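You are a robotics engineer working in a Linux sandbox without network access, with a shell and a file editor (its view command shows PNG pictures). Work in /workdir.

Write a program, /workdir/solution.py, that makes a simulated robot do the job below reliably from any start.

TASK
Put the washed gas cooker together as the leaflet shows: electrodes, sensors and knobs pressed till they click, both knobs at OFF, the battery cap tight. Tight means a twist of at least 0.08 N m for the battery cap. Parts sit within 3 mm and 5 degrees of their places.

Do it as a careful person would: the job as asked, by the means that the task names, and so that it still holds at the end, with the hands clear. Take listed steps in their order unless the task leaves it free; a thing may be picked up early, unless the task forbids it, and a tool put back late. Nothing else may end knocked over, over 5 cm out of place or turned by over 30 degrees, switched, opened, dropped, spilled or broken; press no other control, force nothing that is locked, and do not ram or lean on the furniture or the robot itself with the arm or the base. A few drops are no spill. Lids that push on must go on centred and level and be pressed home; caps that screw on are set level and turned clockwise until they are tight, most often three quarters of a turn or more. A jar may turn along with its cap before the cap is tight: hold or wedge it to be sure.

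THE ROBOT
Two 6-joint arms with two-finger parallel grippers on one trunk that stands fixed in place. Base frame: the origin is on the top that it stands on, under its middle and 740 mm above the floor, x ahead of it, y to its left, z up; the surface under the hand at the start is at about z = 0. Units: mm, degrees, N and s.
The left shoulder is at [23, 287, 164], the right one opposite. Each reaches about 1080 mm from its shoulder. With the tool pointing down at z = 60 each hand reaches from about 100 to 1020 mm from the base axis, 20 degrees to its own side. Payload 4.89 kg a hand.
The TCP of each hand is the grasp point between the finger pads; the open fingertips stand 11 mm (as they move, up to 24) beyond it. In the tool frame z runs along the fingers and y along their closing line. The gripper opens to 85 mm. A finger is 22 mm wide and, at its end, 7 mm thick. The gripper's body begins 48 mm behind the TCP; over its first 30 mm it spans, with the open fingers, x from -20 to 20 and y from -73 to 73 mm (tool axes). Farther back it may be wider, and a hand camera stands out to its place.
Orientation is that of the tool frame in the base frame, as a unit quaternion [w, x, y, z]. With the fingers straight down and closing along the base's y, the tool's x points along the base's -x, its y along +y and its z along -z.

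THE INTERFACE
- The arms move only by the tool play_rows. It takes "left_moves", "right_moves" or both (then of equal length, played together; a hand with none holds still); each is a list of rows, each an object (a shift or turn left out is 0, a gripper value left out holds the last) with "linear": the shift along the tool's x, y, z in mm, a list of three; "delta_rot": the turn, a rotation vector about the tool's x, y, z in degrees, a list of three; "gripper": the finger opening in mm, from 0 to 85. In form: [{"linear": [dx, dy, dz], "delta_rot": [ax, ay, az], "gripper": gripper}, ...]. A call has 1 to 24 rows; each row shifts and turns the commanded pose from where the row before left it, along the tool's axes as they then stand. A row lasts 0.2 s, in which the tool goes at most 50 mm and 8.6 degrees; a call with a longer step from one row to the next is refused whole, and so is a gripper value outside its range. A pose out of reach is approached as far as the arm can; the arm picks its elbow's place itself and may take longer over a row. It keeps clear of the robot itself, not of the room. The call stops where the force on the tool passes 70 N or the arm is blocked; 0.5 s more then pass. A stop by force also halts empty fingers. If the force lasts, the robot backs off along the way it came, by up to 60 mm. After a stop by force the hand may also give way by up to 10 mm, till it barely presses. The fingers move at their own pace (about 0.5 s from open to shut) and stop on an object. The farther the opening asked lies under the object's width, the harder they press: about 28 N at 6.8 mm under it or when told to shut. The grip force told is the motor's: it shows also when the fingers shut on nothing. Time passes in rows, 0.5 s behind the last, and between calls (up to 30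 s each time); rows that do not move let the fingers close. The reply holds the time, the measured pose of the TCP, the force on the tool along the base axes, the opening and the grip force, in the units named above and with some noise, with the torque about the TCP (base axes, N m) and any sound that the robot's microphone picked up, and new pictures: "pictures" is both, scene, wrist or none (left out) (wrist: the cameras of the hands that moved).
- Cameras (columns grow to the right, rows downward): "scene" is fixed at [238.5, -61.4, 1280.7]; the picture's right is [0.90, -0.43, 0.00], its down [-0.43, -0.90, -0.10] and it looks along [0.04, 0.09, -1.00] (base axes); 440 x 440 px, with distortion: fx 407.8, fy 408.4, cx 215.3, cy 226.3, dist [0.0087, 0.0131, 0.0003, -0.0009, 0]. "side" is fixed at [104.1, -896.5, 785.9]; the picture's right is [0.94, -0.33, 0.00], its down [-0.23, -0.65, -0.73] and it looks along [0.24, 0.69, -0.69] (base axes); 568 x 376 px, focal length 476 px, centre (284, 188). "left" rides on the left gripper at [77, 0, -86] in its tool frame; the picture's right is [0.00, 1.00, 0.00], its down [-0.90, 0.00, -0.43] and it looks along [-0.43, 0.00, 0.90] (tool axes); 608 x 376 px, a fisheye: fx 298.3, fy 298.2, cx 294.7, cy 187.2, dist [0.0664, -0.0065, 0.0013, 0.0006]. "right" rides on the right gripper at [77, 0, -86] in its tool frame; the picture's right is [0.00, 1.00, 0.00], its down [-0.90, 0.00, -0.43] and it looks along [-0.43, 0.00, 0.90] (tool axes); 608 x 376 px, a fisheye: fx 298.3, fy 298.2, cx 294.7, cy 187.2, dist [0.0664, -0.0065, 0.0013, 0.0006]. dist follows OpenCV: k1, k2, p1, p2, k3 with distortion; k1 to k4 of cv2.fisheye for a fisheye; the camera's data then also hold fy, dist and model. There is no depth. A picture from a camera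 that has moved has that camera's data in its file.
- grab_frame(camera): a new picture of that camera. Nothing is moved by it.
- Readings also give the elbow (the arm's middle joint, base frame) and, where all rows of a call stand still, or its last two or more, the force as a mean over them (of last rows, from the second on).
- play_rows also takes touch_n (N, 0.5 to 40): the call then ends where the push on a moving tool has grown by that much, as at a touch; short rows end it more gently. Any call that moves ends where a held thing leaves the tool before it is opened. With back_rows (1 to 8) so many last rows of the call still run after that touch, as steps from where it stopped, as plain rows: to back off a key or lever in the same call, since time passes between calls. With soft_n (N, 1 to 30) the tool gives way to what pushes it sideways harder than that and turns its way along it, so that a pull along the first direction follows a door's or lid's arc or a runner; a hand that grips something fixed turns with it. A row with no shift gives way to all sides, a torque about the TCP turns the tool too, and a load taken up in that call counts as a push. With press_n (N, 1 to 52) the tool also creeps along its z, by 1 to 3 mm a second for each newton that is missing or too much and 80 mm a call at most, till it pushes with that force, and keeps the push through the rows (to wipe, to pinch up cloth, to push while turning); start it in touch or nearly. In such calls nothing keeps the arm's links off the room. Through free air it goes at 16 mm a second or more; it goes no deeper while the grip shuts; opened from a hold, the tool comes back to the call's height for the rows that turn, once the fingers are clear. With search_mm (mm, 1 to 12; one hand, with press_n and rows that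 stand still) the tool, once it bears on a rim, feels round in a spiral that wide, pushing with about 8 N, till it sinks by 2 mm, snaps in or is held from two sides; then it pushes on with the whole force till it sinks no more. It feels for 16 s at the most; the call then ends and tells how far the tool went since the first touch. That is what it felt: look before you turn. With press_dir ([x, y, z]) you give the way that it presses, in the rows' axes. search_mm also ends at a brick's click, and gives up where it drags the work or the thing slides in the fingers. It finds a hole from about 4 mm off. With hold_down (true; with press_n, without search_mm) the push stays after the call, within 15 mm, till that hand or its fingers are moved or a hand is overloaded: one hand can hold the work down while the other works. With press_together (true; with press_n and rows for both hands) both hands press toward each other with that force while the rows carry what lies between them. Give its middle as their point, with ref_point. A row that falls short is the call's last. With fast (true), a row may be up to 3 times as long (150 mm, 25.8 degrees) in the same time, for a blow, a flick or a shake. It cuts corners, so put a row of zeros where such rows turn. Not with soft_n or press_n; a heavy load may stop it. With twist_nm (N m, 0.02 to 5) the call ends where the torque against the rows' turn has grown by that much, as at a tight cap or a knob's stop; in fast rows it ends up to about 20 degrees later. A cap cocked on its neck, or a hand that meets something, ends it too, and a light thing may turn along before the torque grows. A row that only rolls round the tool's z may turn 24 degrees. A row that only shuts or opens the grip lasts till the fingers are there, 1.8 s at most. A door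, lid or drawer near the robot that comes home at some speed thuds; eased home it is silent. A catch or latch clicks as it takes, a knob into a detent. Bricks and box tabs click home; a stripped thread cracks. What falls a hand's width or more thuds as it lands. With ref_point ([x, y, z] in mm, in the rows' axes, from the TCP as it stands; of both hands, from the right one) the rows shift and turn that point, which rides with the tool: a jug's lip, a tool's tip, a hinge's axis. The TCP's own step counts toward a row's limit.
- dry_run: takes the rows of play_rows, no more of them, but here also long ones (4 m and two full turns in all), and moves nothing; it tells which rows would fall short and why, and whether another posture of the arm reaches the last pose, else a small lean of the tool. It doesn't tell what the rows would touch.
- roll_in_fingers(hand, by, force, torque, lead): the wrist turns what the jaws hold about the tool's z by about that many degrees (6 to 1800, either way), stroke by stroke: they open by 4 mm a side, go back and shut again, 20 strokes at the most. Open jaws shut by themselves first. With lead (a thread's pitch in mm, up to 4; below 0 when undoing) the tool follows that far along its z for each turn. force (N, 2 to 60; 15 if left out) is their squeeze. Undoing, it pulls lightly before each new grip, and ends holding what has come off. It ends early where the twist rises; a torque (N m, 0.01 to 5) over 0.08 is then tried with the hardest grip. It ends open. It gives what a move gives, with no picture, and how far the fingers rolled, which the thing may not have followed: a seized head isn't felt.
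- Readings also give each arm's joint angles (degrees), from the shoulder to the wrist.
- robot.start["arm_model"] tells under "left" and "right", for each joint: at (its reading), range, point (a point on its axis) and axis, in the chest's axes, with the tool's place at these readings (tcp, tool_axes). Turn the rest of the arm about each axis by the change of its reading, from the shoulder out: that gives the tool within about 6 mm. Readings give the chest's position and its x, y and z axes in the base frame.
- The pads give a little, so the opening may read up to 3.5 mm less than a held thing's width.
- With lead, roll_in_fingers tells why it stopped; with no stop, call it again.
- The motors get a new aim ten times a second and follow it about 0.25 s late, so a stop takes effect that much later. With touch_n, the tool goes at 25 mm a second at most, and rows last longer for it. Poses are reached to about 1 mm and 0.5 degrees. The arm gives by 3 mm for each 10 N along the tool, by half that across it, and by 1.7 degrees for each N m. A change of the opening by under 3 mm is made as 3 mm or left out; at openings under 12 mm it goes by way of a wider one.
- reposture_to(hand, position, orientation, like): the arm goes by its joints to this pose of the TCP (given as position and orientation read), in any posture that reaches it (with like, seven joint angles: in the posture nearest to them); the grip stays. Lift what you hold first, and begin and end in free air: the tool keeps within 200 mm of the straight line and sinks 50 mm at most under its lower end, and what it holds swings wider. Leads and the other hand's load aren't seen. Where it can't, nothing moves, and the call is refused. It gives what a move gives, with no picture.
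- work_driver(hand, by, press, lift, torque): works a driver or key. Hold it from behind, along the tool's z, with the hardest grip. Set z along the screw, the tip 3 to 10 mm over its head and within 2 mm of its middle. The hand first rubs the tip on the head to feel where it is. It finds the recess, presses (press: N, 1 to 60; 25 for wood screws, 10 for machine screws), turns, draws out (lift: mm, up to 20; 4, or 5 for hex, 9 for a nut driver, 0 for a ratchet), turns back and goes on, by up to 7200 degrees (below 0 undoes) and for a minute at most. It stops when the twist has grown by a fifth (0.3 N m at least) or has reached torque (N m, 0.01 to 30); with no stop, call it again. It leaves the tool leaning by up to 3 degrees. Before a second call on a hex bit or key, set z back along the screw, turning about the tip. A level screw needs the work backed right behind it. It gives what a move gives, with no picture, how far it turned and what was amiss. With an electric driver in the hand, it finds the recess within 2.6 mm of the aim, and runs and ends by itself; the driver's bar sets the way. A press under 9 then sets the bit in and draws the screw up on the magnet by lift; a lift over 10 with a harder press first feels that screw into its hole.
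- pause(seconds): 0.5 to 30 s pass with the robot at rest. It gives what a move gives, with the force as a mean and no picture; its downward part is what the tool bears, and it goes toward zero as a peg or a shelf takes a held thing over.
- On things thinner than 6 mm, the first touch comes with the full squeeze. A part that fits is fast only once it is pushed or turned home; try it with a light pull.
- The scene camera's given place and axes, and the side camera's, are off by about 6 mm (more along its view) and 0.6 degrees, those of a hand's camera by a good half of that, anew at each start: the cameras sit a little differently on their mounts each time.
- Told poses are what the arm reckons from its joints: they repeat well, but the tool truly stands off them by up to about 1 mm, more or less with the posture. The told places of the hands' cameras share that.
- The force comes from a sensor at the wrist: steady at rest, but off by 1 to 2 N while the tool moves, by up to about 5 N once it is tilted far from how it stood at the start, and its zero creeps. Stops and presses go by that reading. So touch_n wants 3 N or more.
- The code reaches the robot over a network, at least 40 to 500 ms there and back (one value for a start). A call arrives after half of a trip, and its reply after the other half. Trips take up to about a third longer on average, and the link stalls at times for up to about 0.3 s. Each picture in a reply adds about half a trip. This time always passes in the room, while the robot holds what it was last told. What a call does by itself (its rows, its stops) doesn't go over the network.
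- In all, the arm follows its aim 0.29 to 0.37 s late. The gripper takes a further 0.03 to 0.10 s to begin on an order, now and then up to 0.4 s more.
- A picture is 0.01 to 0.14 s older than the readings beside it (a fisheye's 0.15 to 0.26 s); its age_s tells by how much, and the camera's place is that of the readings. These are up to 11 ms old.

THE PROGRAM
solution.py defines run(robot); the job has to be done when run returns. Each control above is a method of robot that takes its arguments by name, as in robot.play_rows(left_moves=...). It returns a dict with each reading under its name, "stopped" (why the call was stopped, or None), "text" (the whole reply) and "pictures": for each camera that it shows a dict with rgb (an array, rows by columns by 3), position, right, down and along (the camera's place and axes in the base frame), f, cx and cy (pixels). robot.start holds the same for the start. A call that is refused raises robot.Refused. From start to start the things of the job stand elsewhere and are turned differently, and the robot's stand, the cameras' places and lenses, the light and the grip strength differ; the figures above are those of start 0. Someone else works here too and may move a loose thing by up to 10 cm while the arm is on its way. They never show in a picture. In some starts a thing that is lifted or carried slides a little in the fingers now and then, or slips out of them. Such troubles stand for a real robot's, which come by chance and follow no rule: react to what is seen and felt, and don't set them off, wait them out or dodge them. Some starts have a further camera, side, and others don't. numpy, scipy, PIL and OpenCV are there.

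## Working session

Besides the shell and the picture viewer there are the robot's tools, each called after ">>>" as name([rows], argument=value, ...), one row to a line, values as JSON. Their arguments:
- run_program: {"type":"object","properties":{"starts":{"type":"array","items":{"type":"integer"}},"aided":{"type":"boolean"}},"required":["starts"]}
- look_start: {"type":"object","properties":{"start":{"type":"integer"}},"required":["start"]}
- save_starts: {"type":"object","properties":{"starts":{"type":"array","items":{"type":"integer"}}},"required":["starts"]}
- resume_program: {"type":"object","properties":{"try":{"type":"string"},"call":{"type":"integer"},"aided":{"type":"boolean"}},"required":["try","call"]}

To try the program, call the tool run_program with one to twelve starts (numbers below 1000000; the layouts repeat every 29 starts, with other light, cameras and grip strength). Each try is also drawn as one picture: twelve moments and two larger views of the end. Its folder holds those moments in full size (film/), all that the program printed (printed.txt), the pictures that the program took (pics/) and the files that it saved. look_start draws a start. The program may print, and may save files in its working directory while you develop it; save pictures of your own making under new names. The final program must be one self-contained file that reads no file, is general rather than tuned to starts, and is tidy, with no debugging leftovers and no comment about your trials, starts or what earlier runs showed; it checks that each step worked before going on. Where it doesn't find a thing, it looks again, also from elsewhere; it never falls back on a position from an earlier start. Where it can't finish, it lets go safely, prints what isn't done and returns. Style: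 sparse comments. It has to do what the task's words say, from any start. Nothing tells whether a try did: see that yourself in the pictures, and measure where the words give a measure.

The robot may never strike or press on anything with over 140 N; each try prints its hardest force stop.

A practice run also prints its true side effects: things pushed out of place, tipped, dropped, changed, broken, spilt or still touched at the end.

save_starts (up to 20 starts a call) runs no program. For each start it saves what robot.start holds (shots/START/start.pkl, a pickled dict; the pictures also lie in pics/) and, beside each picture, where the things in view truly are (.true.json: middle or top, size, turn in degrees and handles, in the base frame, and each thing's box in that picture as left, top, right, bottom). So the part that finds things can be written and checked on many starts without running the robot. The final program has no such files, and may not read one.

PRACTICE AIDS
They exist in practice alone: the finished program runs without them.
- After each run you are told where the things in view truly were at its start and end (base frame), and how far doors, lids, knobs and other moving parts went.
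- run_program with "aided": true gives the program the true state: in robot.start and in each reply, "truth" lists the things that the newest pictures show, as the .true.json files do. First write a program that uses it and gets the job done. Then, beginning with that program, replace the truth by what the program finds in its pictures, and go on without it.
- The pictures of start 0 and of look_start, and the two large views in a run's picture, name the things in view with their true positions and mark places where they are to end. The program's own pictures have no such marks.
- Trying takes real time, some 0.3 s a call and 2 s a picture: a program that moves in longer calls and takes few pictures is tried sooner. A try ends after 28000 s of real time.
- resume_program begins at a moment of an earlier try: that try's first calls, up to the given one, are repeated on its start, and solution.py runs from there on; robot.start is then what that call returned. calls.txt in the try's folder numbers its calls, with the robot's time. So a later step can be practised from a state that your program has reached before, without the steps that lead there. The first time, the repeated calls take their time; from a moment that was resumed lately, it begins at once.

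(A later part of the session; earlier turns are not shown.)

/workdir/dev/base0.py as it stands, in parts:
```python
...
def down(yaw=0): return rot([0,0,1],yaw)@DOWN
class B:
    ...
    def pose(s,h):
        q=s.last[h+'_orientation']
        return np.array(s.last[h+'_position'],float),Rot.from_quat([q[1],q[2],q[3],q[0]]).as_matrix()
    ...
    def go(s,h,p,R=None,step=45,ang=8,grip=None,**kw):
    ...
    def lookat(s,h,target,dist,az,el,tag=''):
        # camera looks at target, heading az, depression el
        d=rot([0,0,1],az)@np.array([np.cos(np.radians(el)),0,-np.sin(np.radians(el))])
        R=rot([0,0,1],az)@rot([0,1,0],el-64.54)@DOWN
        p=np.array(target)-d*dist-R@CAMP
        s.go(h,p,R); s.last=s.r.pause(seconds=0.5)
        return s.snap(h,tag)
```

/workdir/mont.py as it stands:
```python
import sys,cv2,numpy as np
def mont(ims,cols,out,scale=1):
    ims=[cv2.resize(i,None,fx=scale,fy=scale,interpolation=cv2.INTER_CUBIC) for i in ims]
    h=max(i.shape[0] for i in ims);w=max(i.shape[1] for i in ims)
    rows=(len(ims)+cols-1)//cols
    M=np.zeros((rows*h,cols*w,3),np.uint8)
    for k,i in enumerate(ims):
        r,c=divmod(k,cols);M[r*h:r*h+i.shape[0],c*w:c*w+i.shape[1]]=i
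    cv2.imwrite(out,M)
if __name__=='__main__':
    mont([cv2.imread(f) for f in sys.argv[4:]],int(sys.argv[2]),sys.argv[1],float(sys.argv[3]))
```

View /workdir/v/a.png

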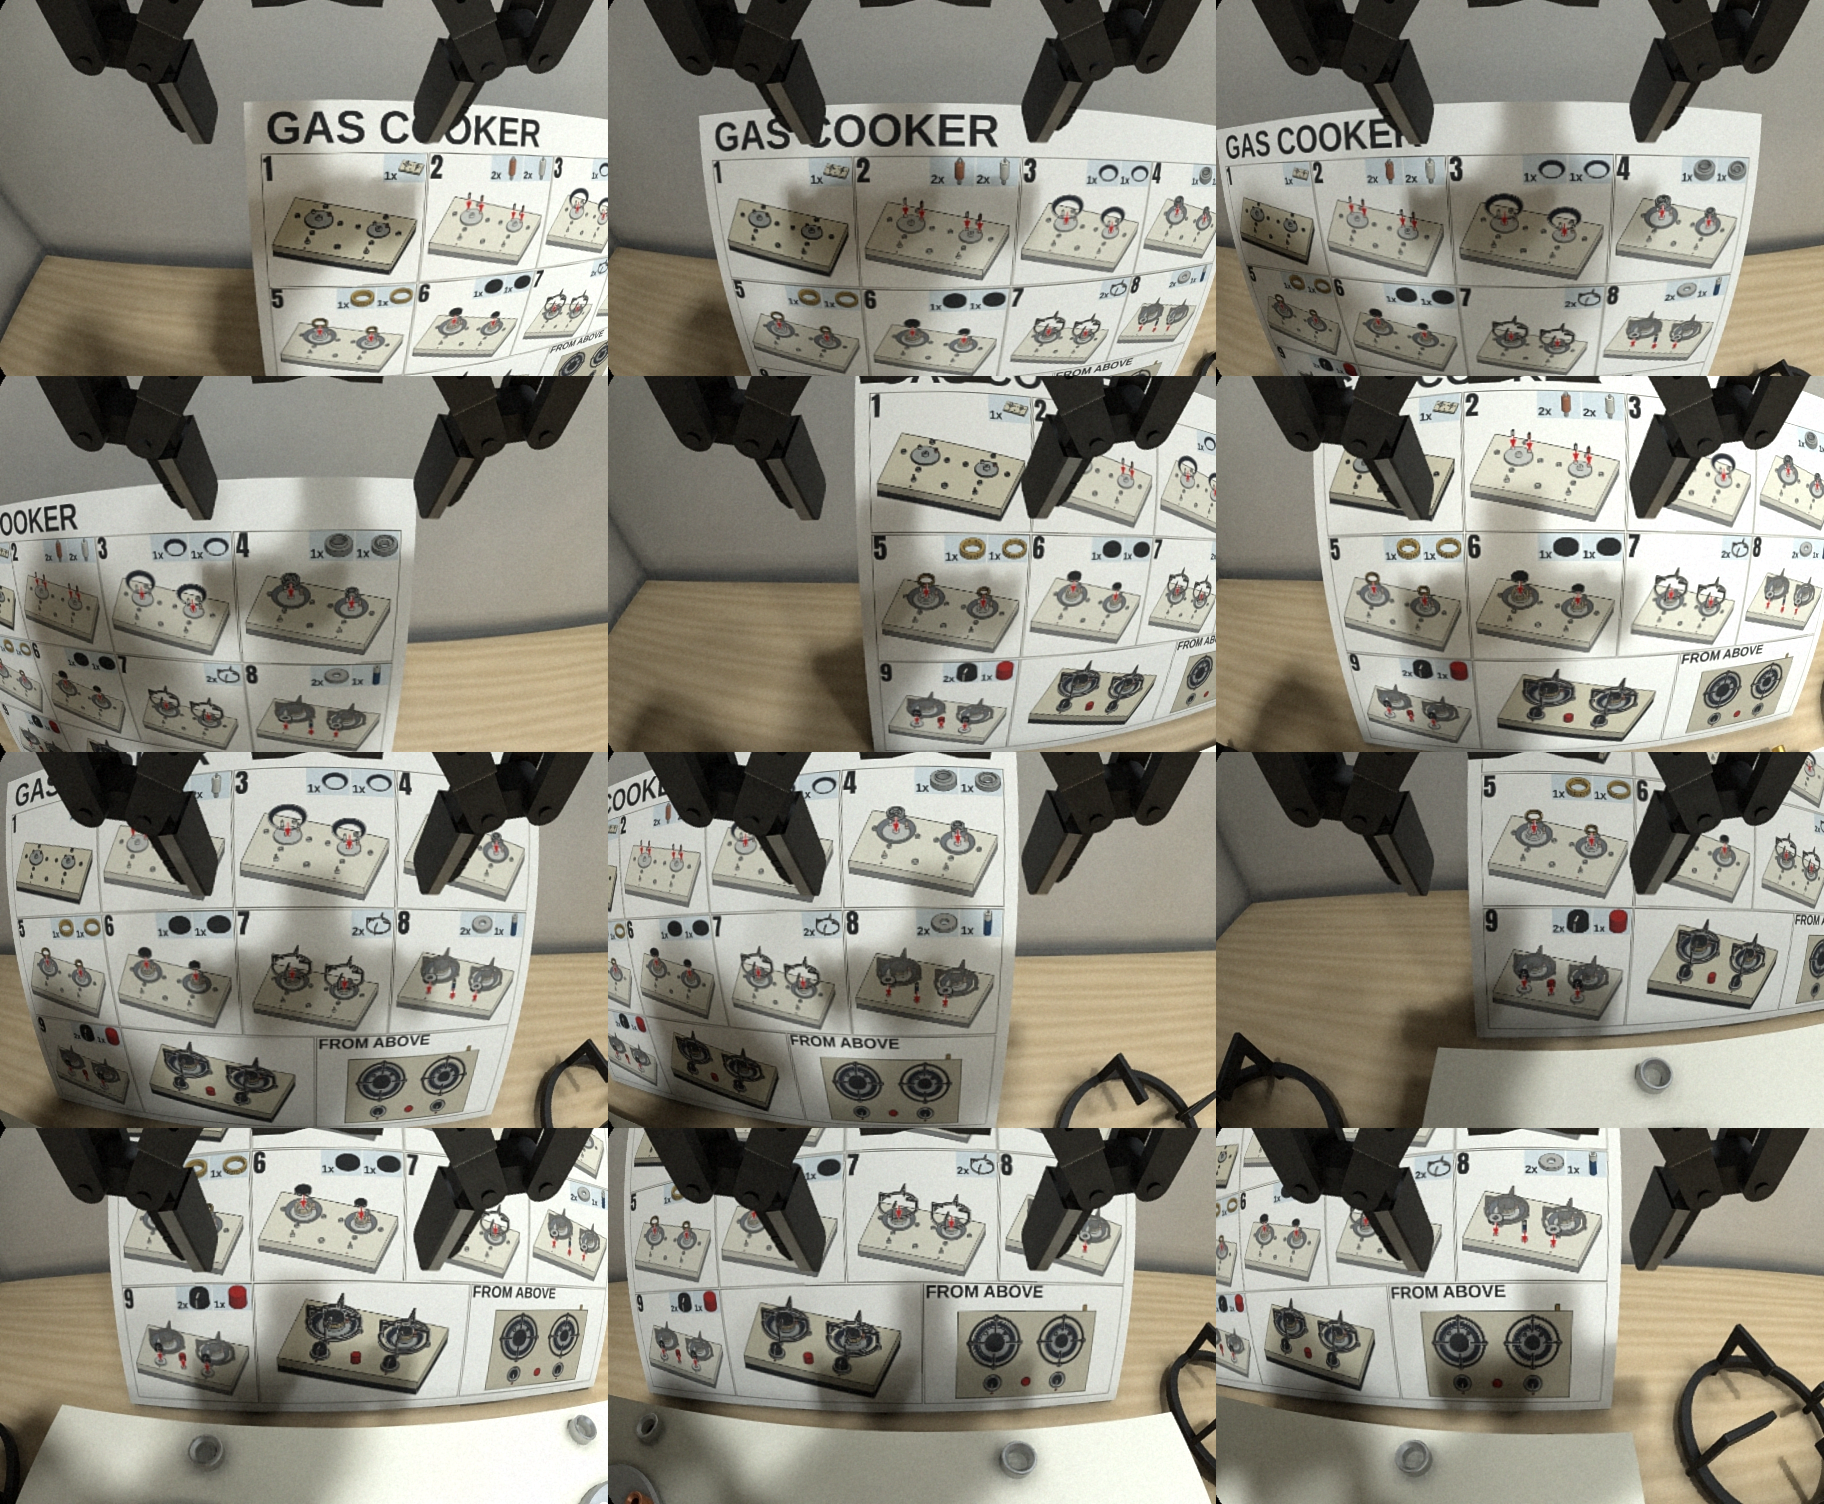

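View /workdir/v/b.png

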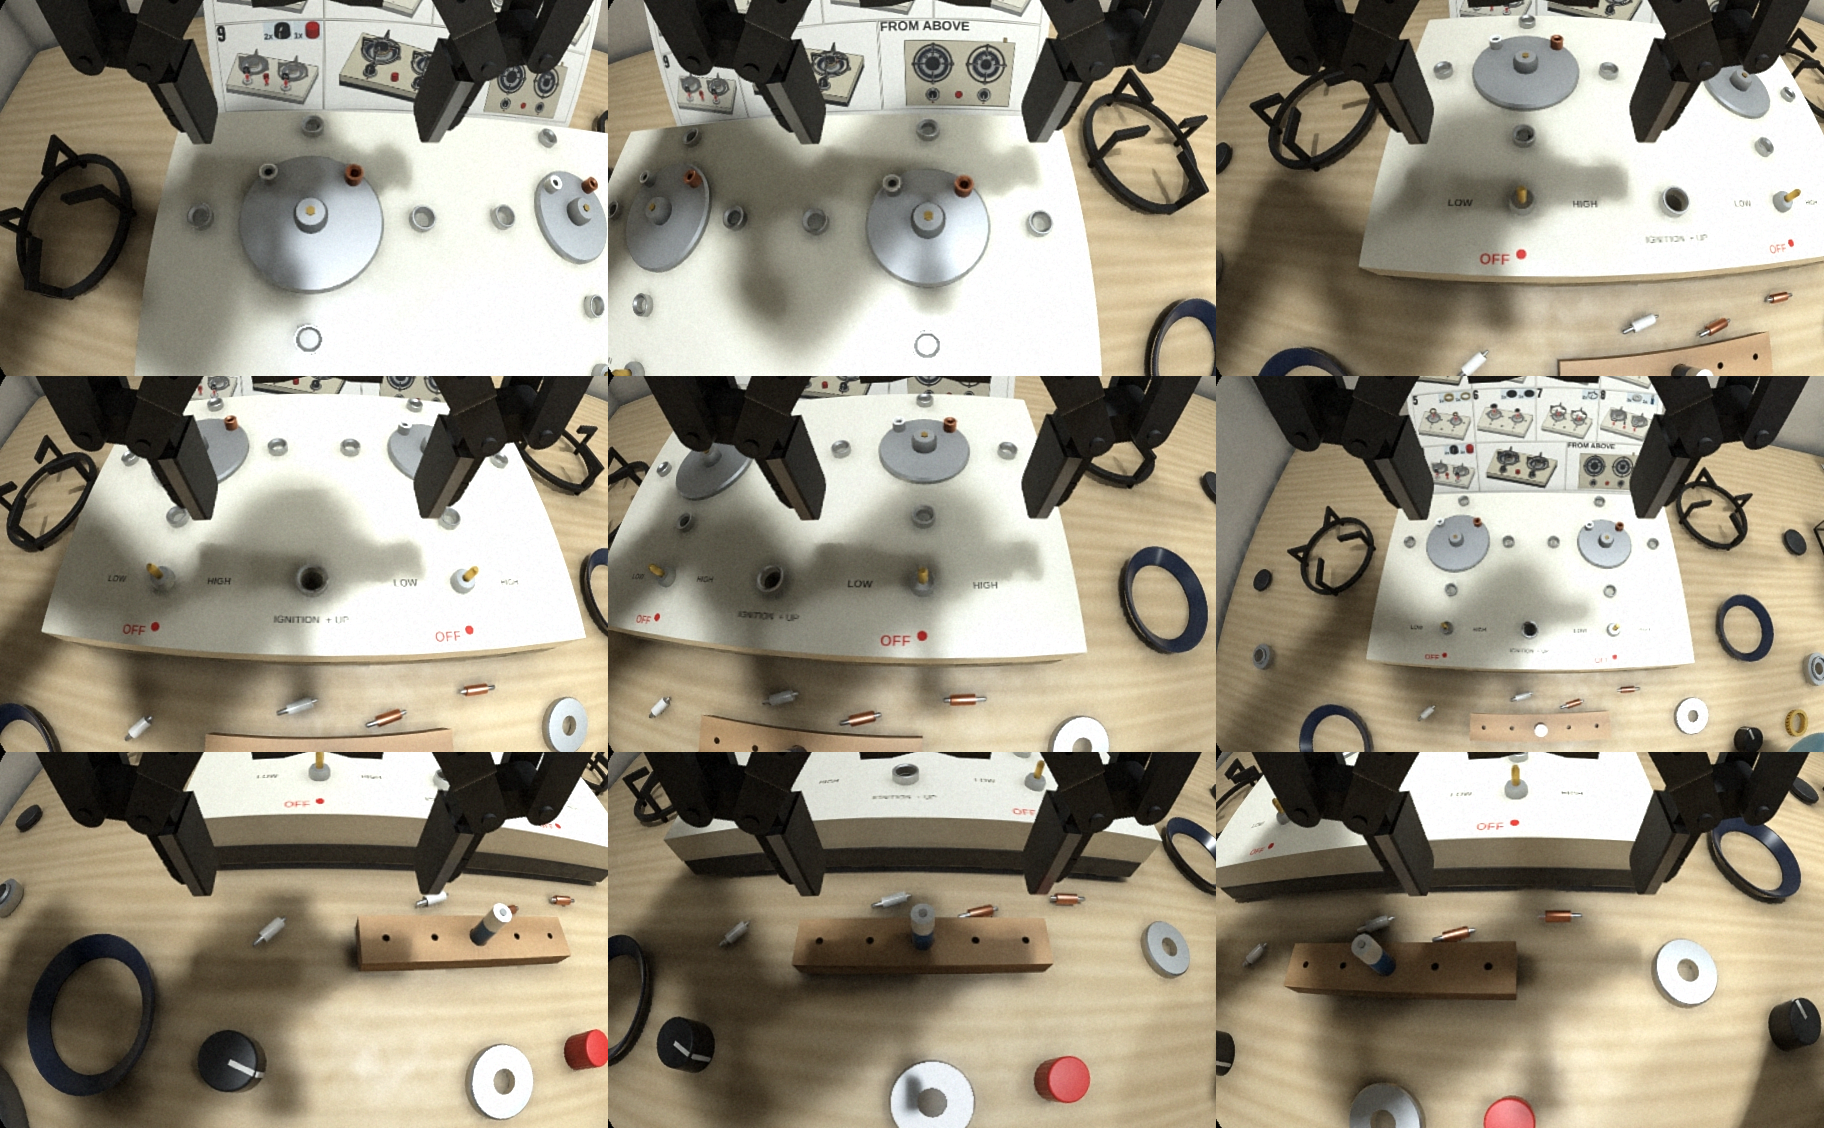

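```bash
cd /workdir; python3 - <<'E'
import pickle,cv2,numpy as np
from mont import mont
L=pickle.load(open('runs/003_start0/log.pkl','rb'))
ims=[cv2.rotate(l[2]['rgb'][...,::-1].copy(),cv2.ROTATE_180) for l in L]
def crop(i,x,y,w=150,h=110): 
    c=ims[i][max(0,y-h//2):y+h//2,max(0,x-w//2):x+w//2]
    return (255*(c/max(c.max(),1))**0.8).astype(np.uint8)
mont([crop(5,320,50),crop(1,330,200),crop(3,330,200),crop(4,340,205),crop(7,330,205),crop(8,335,205),crop(11,280,225,180),crop(9,360,220,180),crop(6,320,205)],3,'v/a.png',3.6)
mont([crop(12,310,200,170),crop(13,320,200,170),crop(14,310,205),crop(15,310,205),crop(19,315,165,200),crop(18,260,185),crop(20,300,175,200),crop(18,240,305),crop(19,420,320,200)],3,'v/b.png',3.2)
E
```

```text
(no output)
```

View /workdir/v/a.png

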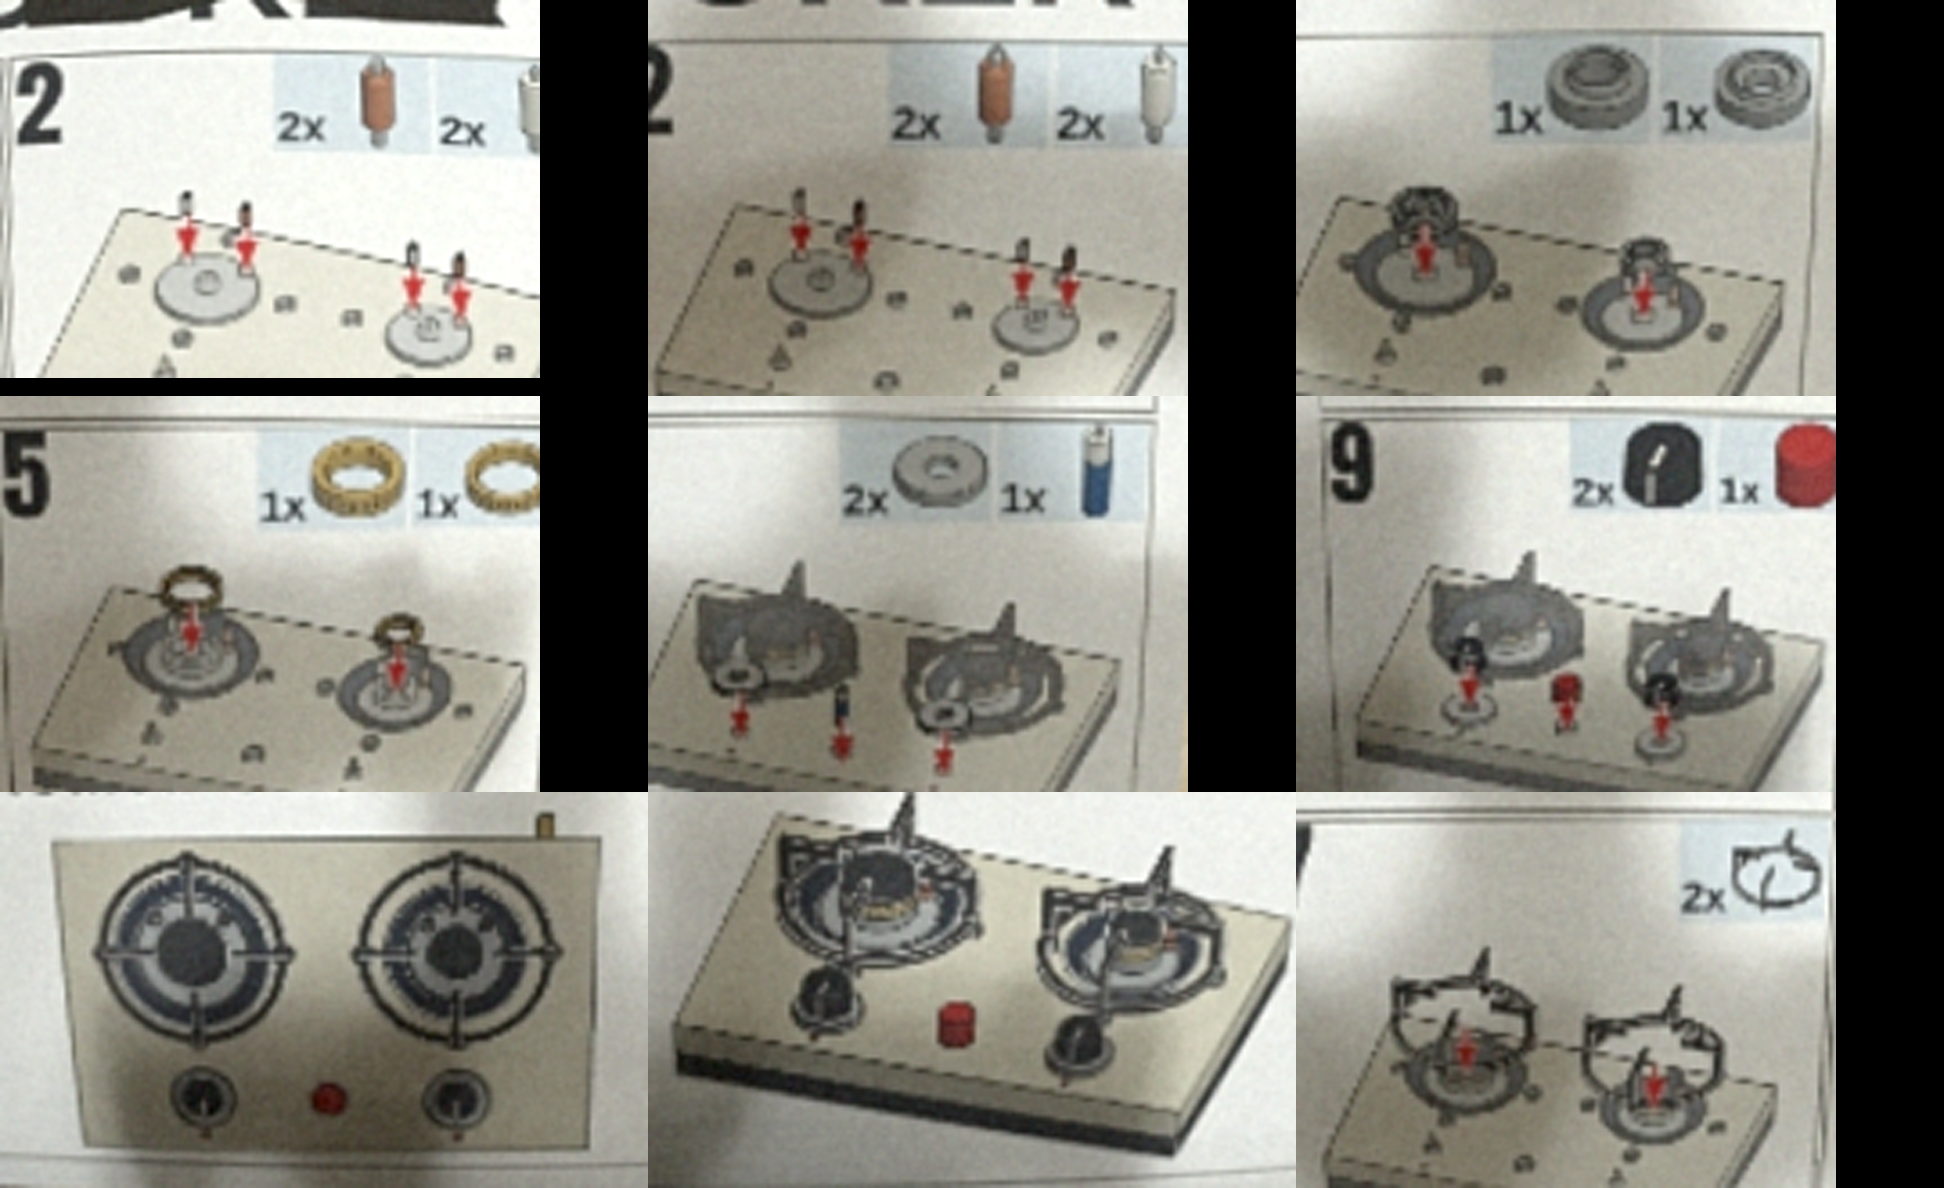

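View /workdir/v/b.png

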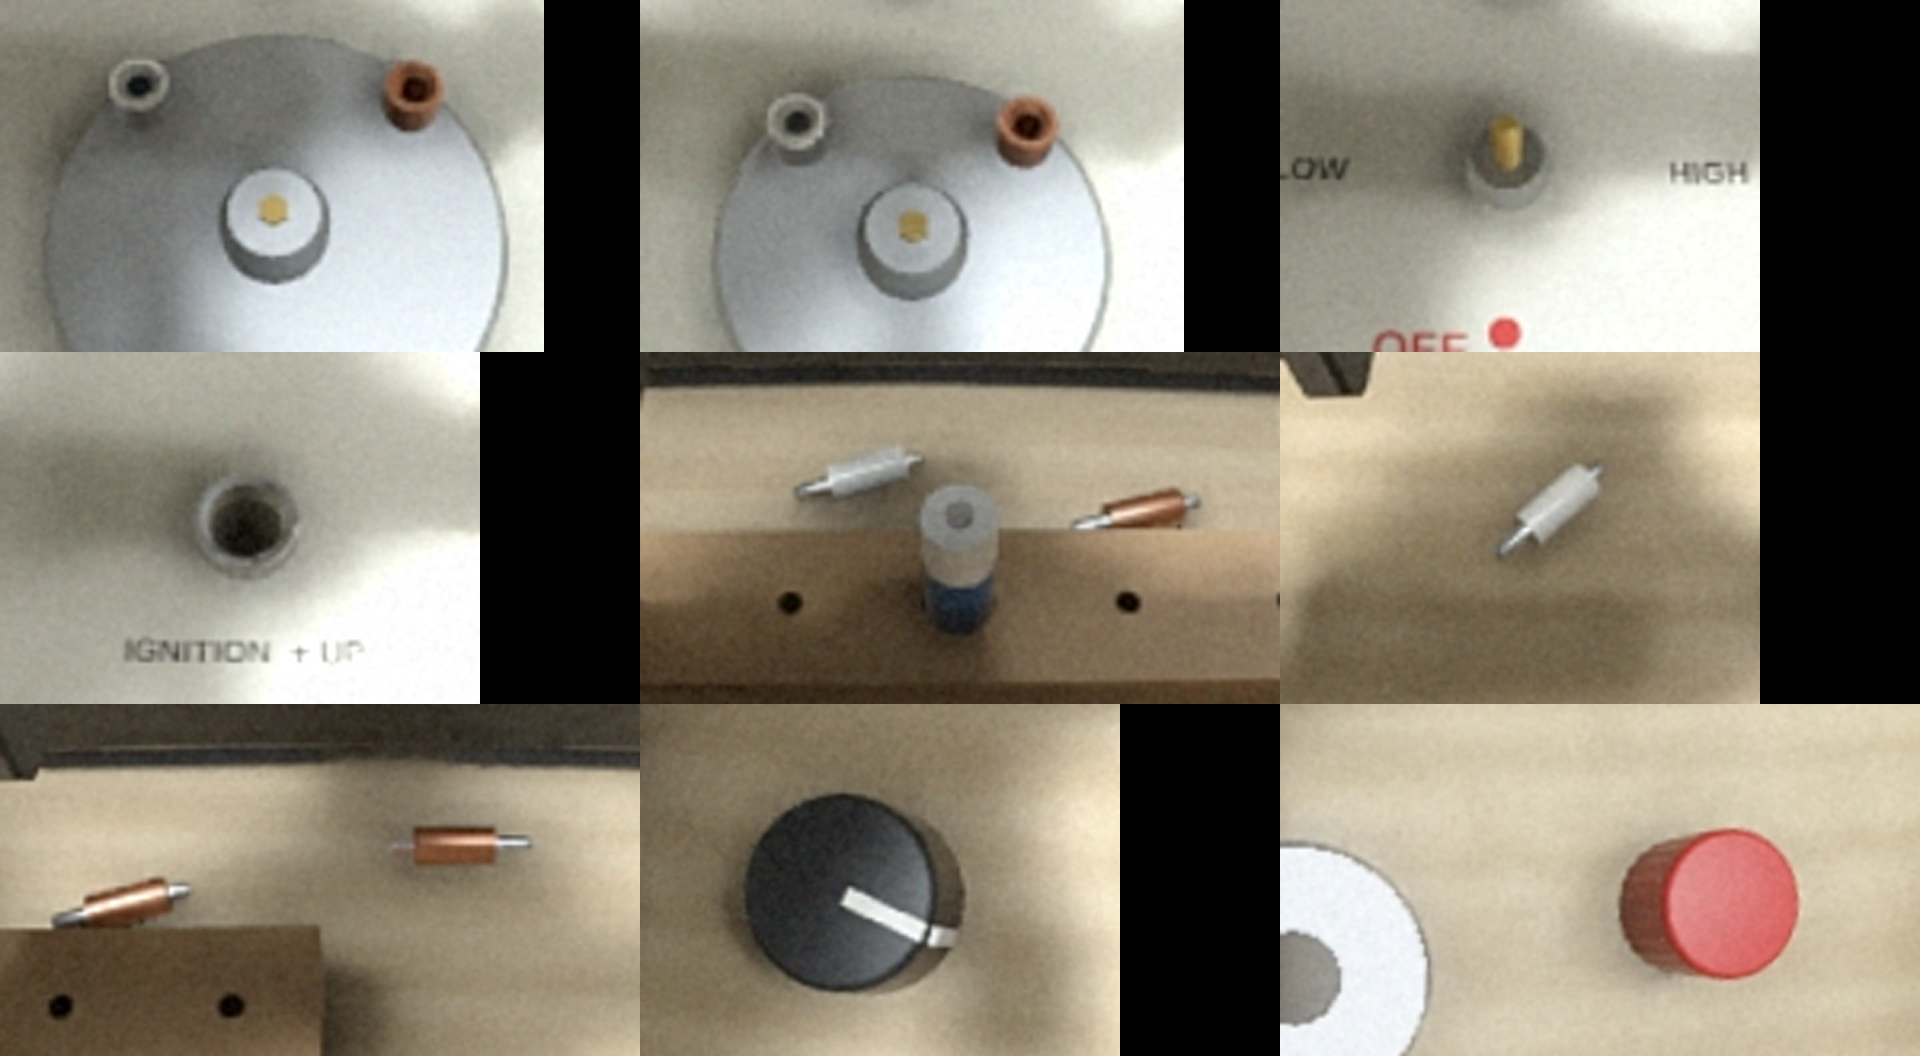

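```bash
cd /workdir; cat dev/base0.py > solution.py; cat >> solution.py <<'E'
def run(robot):
    b=B(robot)
    def look(h,name,t,views):
        for dist,az,el in views:
            b.lookat(h,t,dist,az,el,name)
        p,R=b.pose(h); b.go(h,[p[0],p[1],220],down(views[-1][1]))
    b.go('left',[480,300,300],down(0))
    b.go('right',[550,-330,250],down(0))
    look('right','ps',[580,-330,30],[(220,0,64.5),(200,0,90),(200,0,30),(200,45,25)])
    b.go('right',[525,-500,220],down(0))
    look('right','lbc',[525,-531,8],[(160,0,64.5),(150,0,25)])
    b.go('right',[362,-334,220],down(0))
    look('right','ssr',[362,-334,8],[(170,0,64.5),(180,0,90),(170,60,25)])
    b.go('right',[272,-484,220],down(-90))
    look('right','lbh',[272,-484,10],[(160,-90,64.5),(165,-90,90),(150,-90,25)])
    b.go('right',[220,-400,220],down(-150))
    look('right','sfr',[193,-415,6],[(160,-150,64.5),(150,-150,30)])
    b.go('right',[300,-250,220],down(-60))
    b.go('right',[300,-250,220],down(40))
    look('right','kb',[242,-214,6],[(160,90,64.5),(165,90,90),(150,110,28)])
    look('right','cfs',[289,-122,5],[(150,90,64.5),(165,90,90),(150,90,30)])
    b.go('right',[400,-400,300],down(0))
    b.go('left',[480,110,260],down(0))
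    for az in (0,-90):
        look('left','bl',[510,110,70],[(170,az,64.5),(160,az,25)])
    b.go('left',[480,110,260],down(0))
    look('left','bl',[510,110,70],[(180,0,90),(170,90,64.5),(170,170,64.5)])
    b.go('left',[480,110,260],down(0))
    look('left','bs',[510,-90,70],[(170,0,64.5),(160,0,25),(180,0,90)])
    look('left','stem',[375,-90,70],[(150,0,64.5),(145,0,22),(165,0,90),(145,-90,22)])
    look('left','tube',[375,10,65],[(150,0,64.5),(145,0,22),(165,0,90)])
    b.go('left',[400,200,300],down(0))
E
```

```text
(no output)
```

>>> run_program(starts=[0])

```text
start 0: the program ran to its end; ended at 158 s after 137 calls; force stops 0; side effects: none; picture: runs/004_start0/film.png
truly, at the start (base frame, mm): gas cooker body middle [455.0, 11.0, 43.0], turned -91.0 degrees; large spill ring middle [190.0, 294.0, 8.0], turned 101.0 degrees; large burner head middle [272.0, -484.0, 10.0], turned 13.0 degrees; large flame ring middle [40.0, 190.0, 6.0], turned -7.0 degrees; large burner cap middle [525.0, -531.0, 7.0], turned -2.0 degrees; pan support middle [500.0, 354.0, 30.0], turned -168.0 degrees; knob bezel middle [140.0, -5.0, 4.0], turned -41.0 degrees; small spill ring middle [362.0, -334.0, 8.0], turned -120.0 degrees; small burner head middle [307.0, 471.0, 10.0], turned 83.0 degrees; small flame ring middle [193.0, -415.0, 6.0], turned -15.0 degrees; small burner cap middle [450.0, 529.0, 7.0], turned -156.0 degrees; pan support middle [580.0, -330.0, 30.0], turned 13.0 degrees; knob bezel middle [242.0, -214.0, 4.0], turned 176.0 degrees; ignition battery middle [244.0, 0.0, 29.0], turned -90.0 degrees; white spark electrode middle [257.0, 154.0, 5.0], turned 135.0 degrees; copper flame sensor middle [289.0, -122.0, 5.0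], turned -90.0 degrees
truly, at the end (base frame, mm): gas cooker body middle [455.0, 11.0, 43.0], turned -91.0 degrees; large spill ring middle [190.0, 294.0, 8.0], turned 101.0 degrees; large burner head middle [272.0, -484.0, 10.0], turned 13.0 degrees; large flame ring middle [40.0, 190.0, 6.0], turned -7.0 degrees; large burner cap middle [432.0, -504.0, 7.0], turned 7.0 degrees; pan support middle [500.0, 354.0, 30.0], turned -168.0 degrees; knob bezel middle [140.0, -5.0, 4.0], turned -41.0 degrees; small spill ring middle [362.0, -334.0, 8.0], turned -120.0 degrees; small burner head middle [307.0, 471.0, 10.0], turned 83.0 degrees; small flame ring middle [193.0, -415.0, 6.0], turned -15.0 degrees; small burner cap middle [450.0, 529.0, 7.0], turned -156.0 degrees; pan support middle [580.0, -330.0, 30.0], turned 13.0 degrees; knob bezel middle [242.0, -214.0, 4.0], turned 176.0 degrees; ignition battery middle [244.0, 0.0, 29.0], turned -90.0 degrees; white spark electrode middle [257.0, 154.0, 5.0], turned 135.0 degrees; copper flame sensor middle [289.0, -122.0, 5.0], turned -90.0 degrees
260] err [-0.7  0.1 -0.7] 0.36 F [0.4, 0.6, -0.6] q [21.7, 3.0, 0.0, 99.8, 102.7, 90.3, 21.7] t 99.5
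left go [542.6 110.  139.3] err [-0.3 -0.2 -0.5] 0.3 F [1.1, -0.3, 0.3] q [16.2, 27.2, 0.0, 84.2, 86.7, 83.2, 14.6] t 100.9
left go [510.  113.9 137.5] err [ 0.7 -0.2  0.3] 0.23 F [0.2, 0.1, -0.2] q [20.0, 12.4, 0.0, 108.1, 120.4, 90.0, 109.8] t 105.2
left go [506.2 110.7 137.5] err [1.1 2.  0.5] 14.96 F [0.3, -0.5, -0.6] q [20.1, 12.0, 0.0, 108.6, 120.6, 89.8, 175.2] t 109.1
left go [507.3 112.7 220. ] err [  0.5   0.8 -77.7] 14.96 F [0.3, 0.2, -0.7] q [20.0, 11.7, 0.0, 108.3, 120.0, 89.8, 175.1] t 111.2
left go [480 110 260] err [-0.7 -0.4 -0.3] 0.53 F [-0.7, 0.2, -0.6] q [21.5, 3.0, 0.0, 99.8, 102.6, 89.8, 22.0] t 116.0
left go [513.9 -90.  137.5] err [-0.1 -0.2  0. ] 0.14 F [0.1, 0.1, -0.4] q [37.1, 29.5, 0.0, 83.7, 113.2, 90.1, 37.1] t 117.8
left go [479.1 -90.  120.3] err [ 0.7  0.6 -0. ] 0.26 F [-0.3, 0.8, -0.6] q [48.9, 27.7, 0.0, 108.2, 164.5, 118.5, 41.2] t 120.7
left go [542.6 -90.  139.3] err [-1.3  0.   0.4] 0.24 F [0.5, -0.1, -0.4] q [31.1, 42.8, 0.0, 59.0, 79.6, 77.1, 28.7] t 124.4
left go [541.7 -90.1 220. ] err [ 0.4 -0.3  0.1] 0.47 F [0.0, 0.3, -0.4] q [35.6, 28.6, 0.0, 72.5, 101.3, 89.9, 35.3] t 127.1
left go [387.5 -90.  119.4] err [-0.5  0.4  0.2] 0.26 F [0.1, 0.0, -0.5] q [44.6, 21.1, 0.0, 99.3, 120.4, 90.1, 44.8] t 128.8
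left go [355.4 -90.  113. ] err [ 0.2 -0.9  0.2] 0.3 F [-0.4, 1.0, -1.0] q [60.9, 23.7, 0.0, 117.0, 164.8, 126.4, 52.8] t 131.9
left go [407.6 -90.  124.3] err [0.  0.6 0.5] 0.38 F [0.7, -0.1, 0.0] q [37.0, 30.2, 0.0, 82.7, 91.8, 74.8, 34.0] t 135.5
left go [375.  -70.4 113. ] err [ 0.  -0.4 -0.5] 0.18 F [1.9, -0.7, 0.5] q [29.0, 16.2, 0.0, 129.0, 169.2, 53.9, -53.1] t 140.2
left go [375.  -70.8 220. ] err [-0.7  0.3 -0.1] 0.46 F [0.3, 0.1, -0.5] q [44.0, 12.5, 0.0, 94.9, 107.6, 89.8, -45.8] t 143.3
left go [387.5  10.  114.4] err [ 0.3 -0.1 -0.3] 0.36 F [-0.7, 0.0, -0.1] q [36.7, 11.8, 0.0, 113.0, 124.6, 90.2, 36.5] t 146.4
left go [355.4  10.  108. ] err [-0.1  0.4  0.2] 0.27 F [-0.3, 0.5, -0.4] q [54.0, 15.7, 0.0, 132.7, 176.9, 123.0, 45.5] t 149.5
left go [407.6  10.  119.3] err [-0.6  0.   1. ] 0.48 F [0.5, 0.6, -0.1] q [29.4, 21.3, 0.0, 96.5, 95.5, 77.4, 27.0] t 153.1
left go [407.3  10.1 220. ] err [-0.1  0.4 -0.1] 0.43 F [0.0, 0.2, -0.6] q [35.4, 6.6, 0.0, 101.9, 108.3, 90.2, 35.2] t 155.8
left go [400 200 300] err [-0.9 -0.8 -0.7] 0.71 F [0.0, -0.1, -0.8] q [13.4, -15.2, 0.0, 110.1, 95.4, 89.5, 13.6] t 157.5
```

```bash
cd /workdir; python3 - <<'E'
import pickle,cv2,numpy as np
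from mont import mont
L=pickle.load(open('runs/004_start0/log.pkl','rb'))
ims=[cv2.rotate(l[2]['rgb'][...,::-1].copy(),cv2.ROTATE_180) for l in L]
print([(i,l[0]) for i,l in enumerate(L)])
def crop(i,w=150,h=110,x=313,y=188): 
    c=ims[i][max(0,y-h//2):y+h//2,max(0,x-w//2):x+w//2]
    return (255*(c/max(c.max(),1))**0.6).astype(np.uint8)
mont([crop(i,320,300) for i in (0,1,2,3,6,8)],3,'v/a.png',2)
mont([crop(i,150,140) for i in (4,5,9,11,12,13,14,15,16,17,18,19)],4,'v/b.png',3.2)
E
```

```text
[(0, 'ps'), (1, 'ps'), (2, 'ps'), (3, 'ps'), (4, 'lbc'), (5, 'lbc'), (6, 'ssr'), (7, 'ssr'), (8, 'ssr'), (9, 'lbh'), (10, 'lbh'), (11, 'lbh'), (12, 'sfr'), (13, 'sfr'), (14, 'kb'), (15, 'kb'), (16, 'kb'), (17, 'cfs'), (18, 'cfs'), (19, 'cfs'), (20, 'bl'), (21, 'bl'), (22, 'bl'), (23, 'bl'), (24, 'bl'), (25, 'bl'), (26, 'bl'), (27, 'bs'), (28, 'bs'), (29, 'bs'), (30, 'stem'), (31, 'stem'), (32, 'stem'), (33, 'stem'), (34, 'tube'), (35, 'tube'), (36, 'tube')]
```

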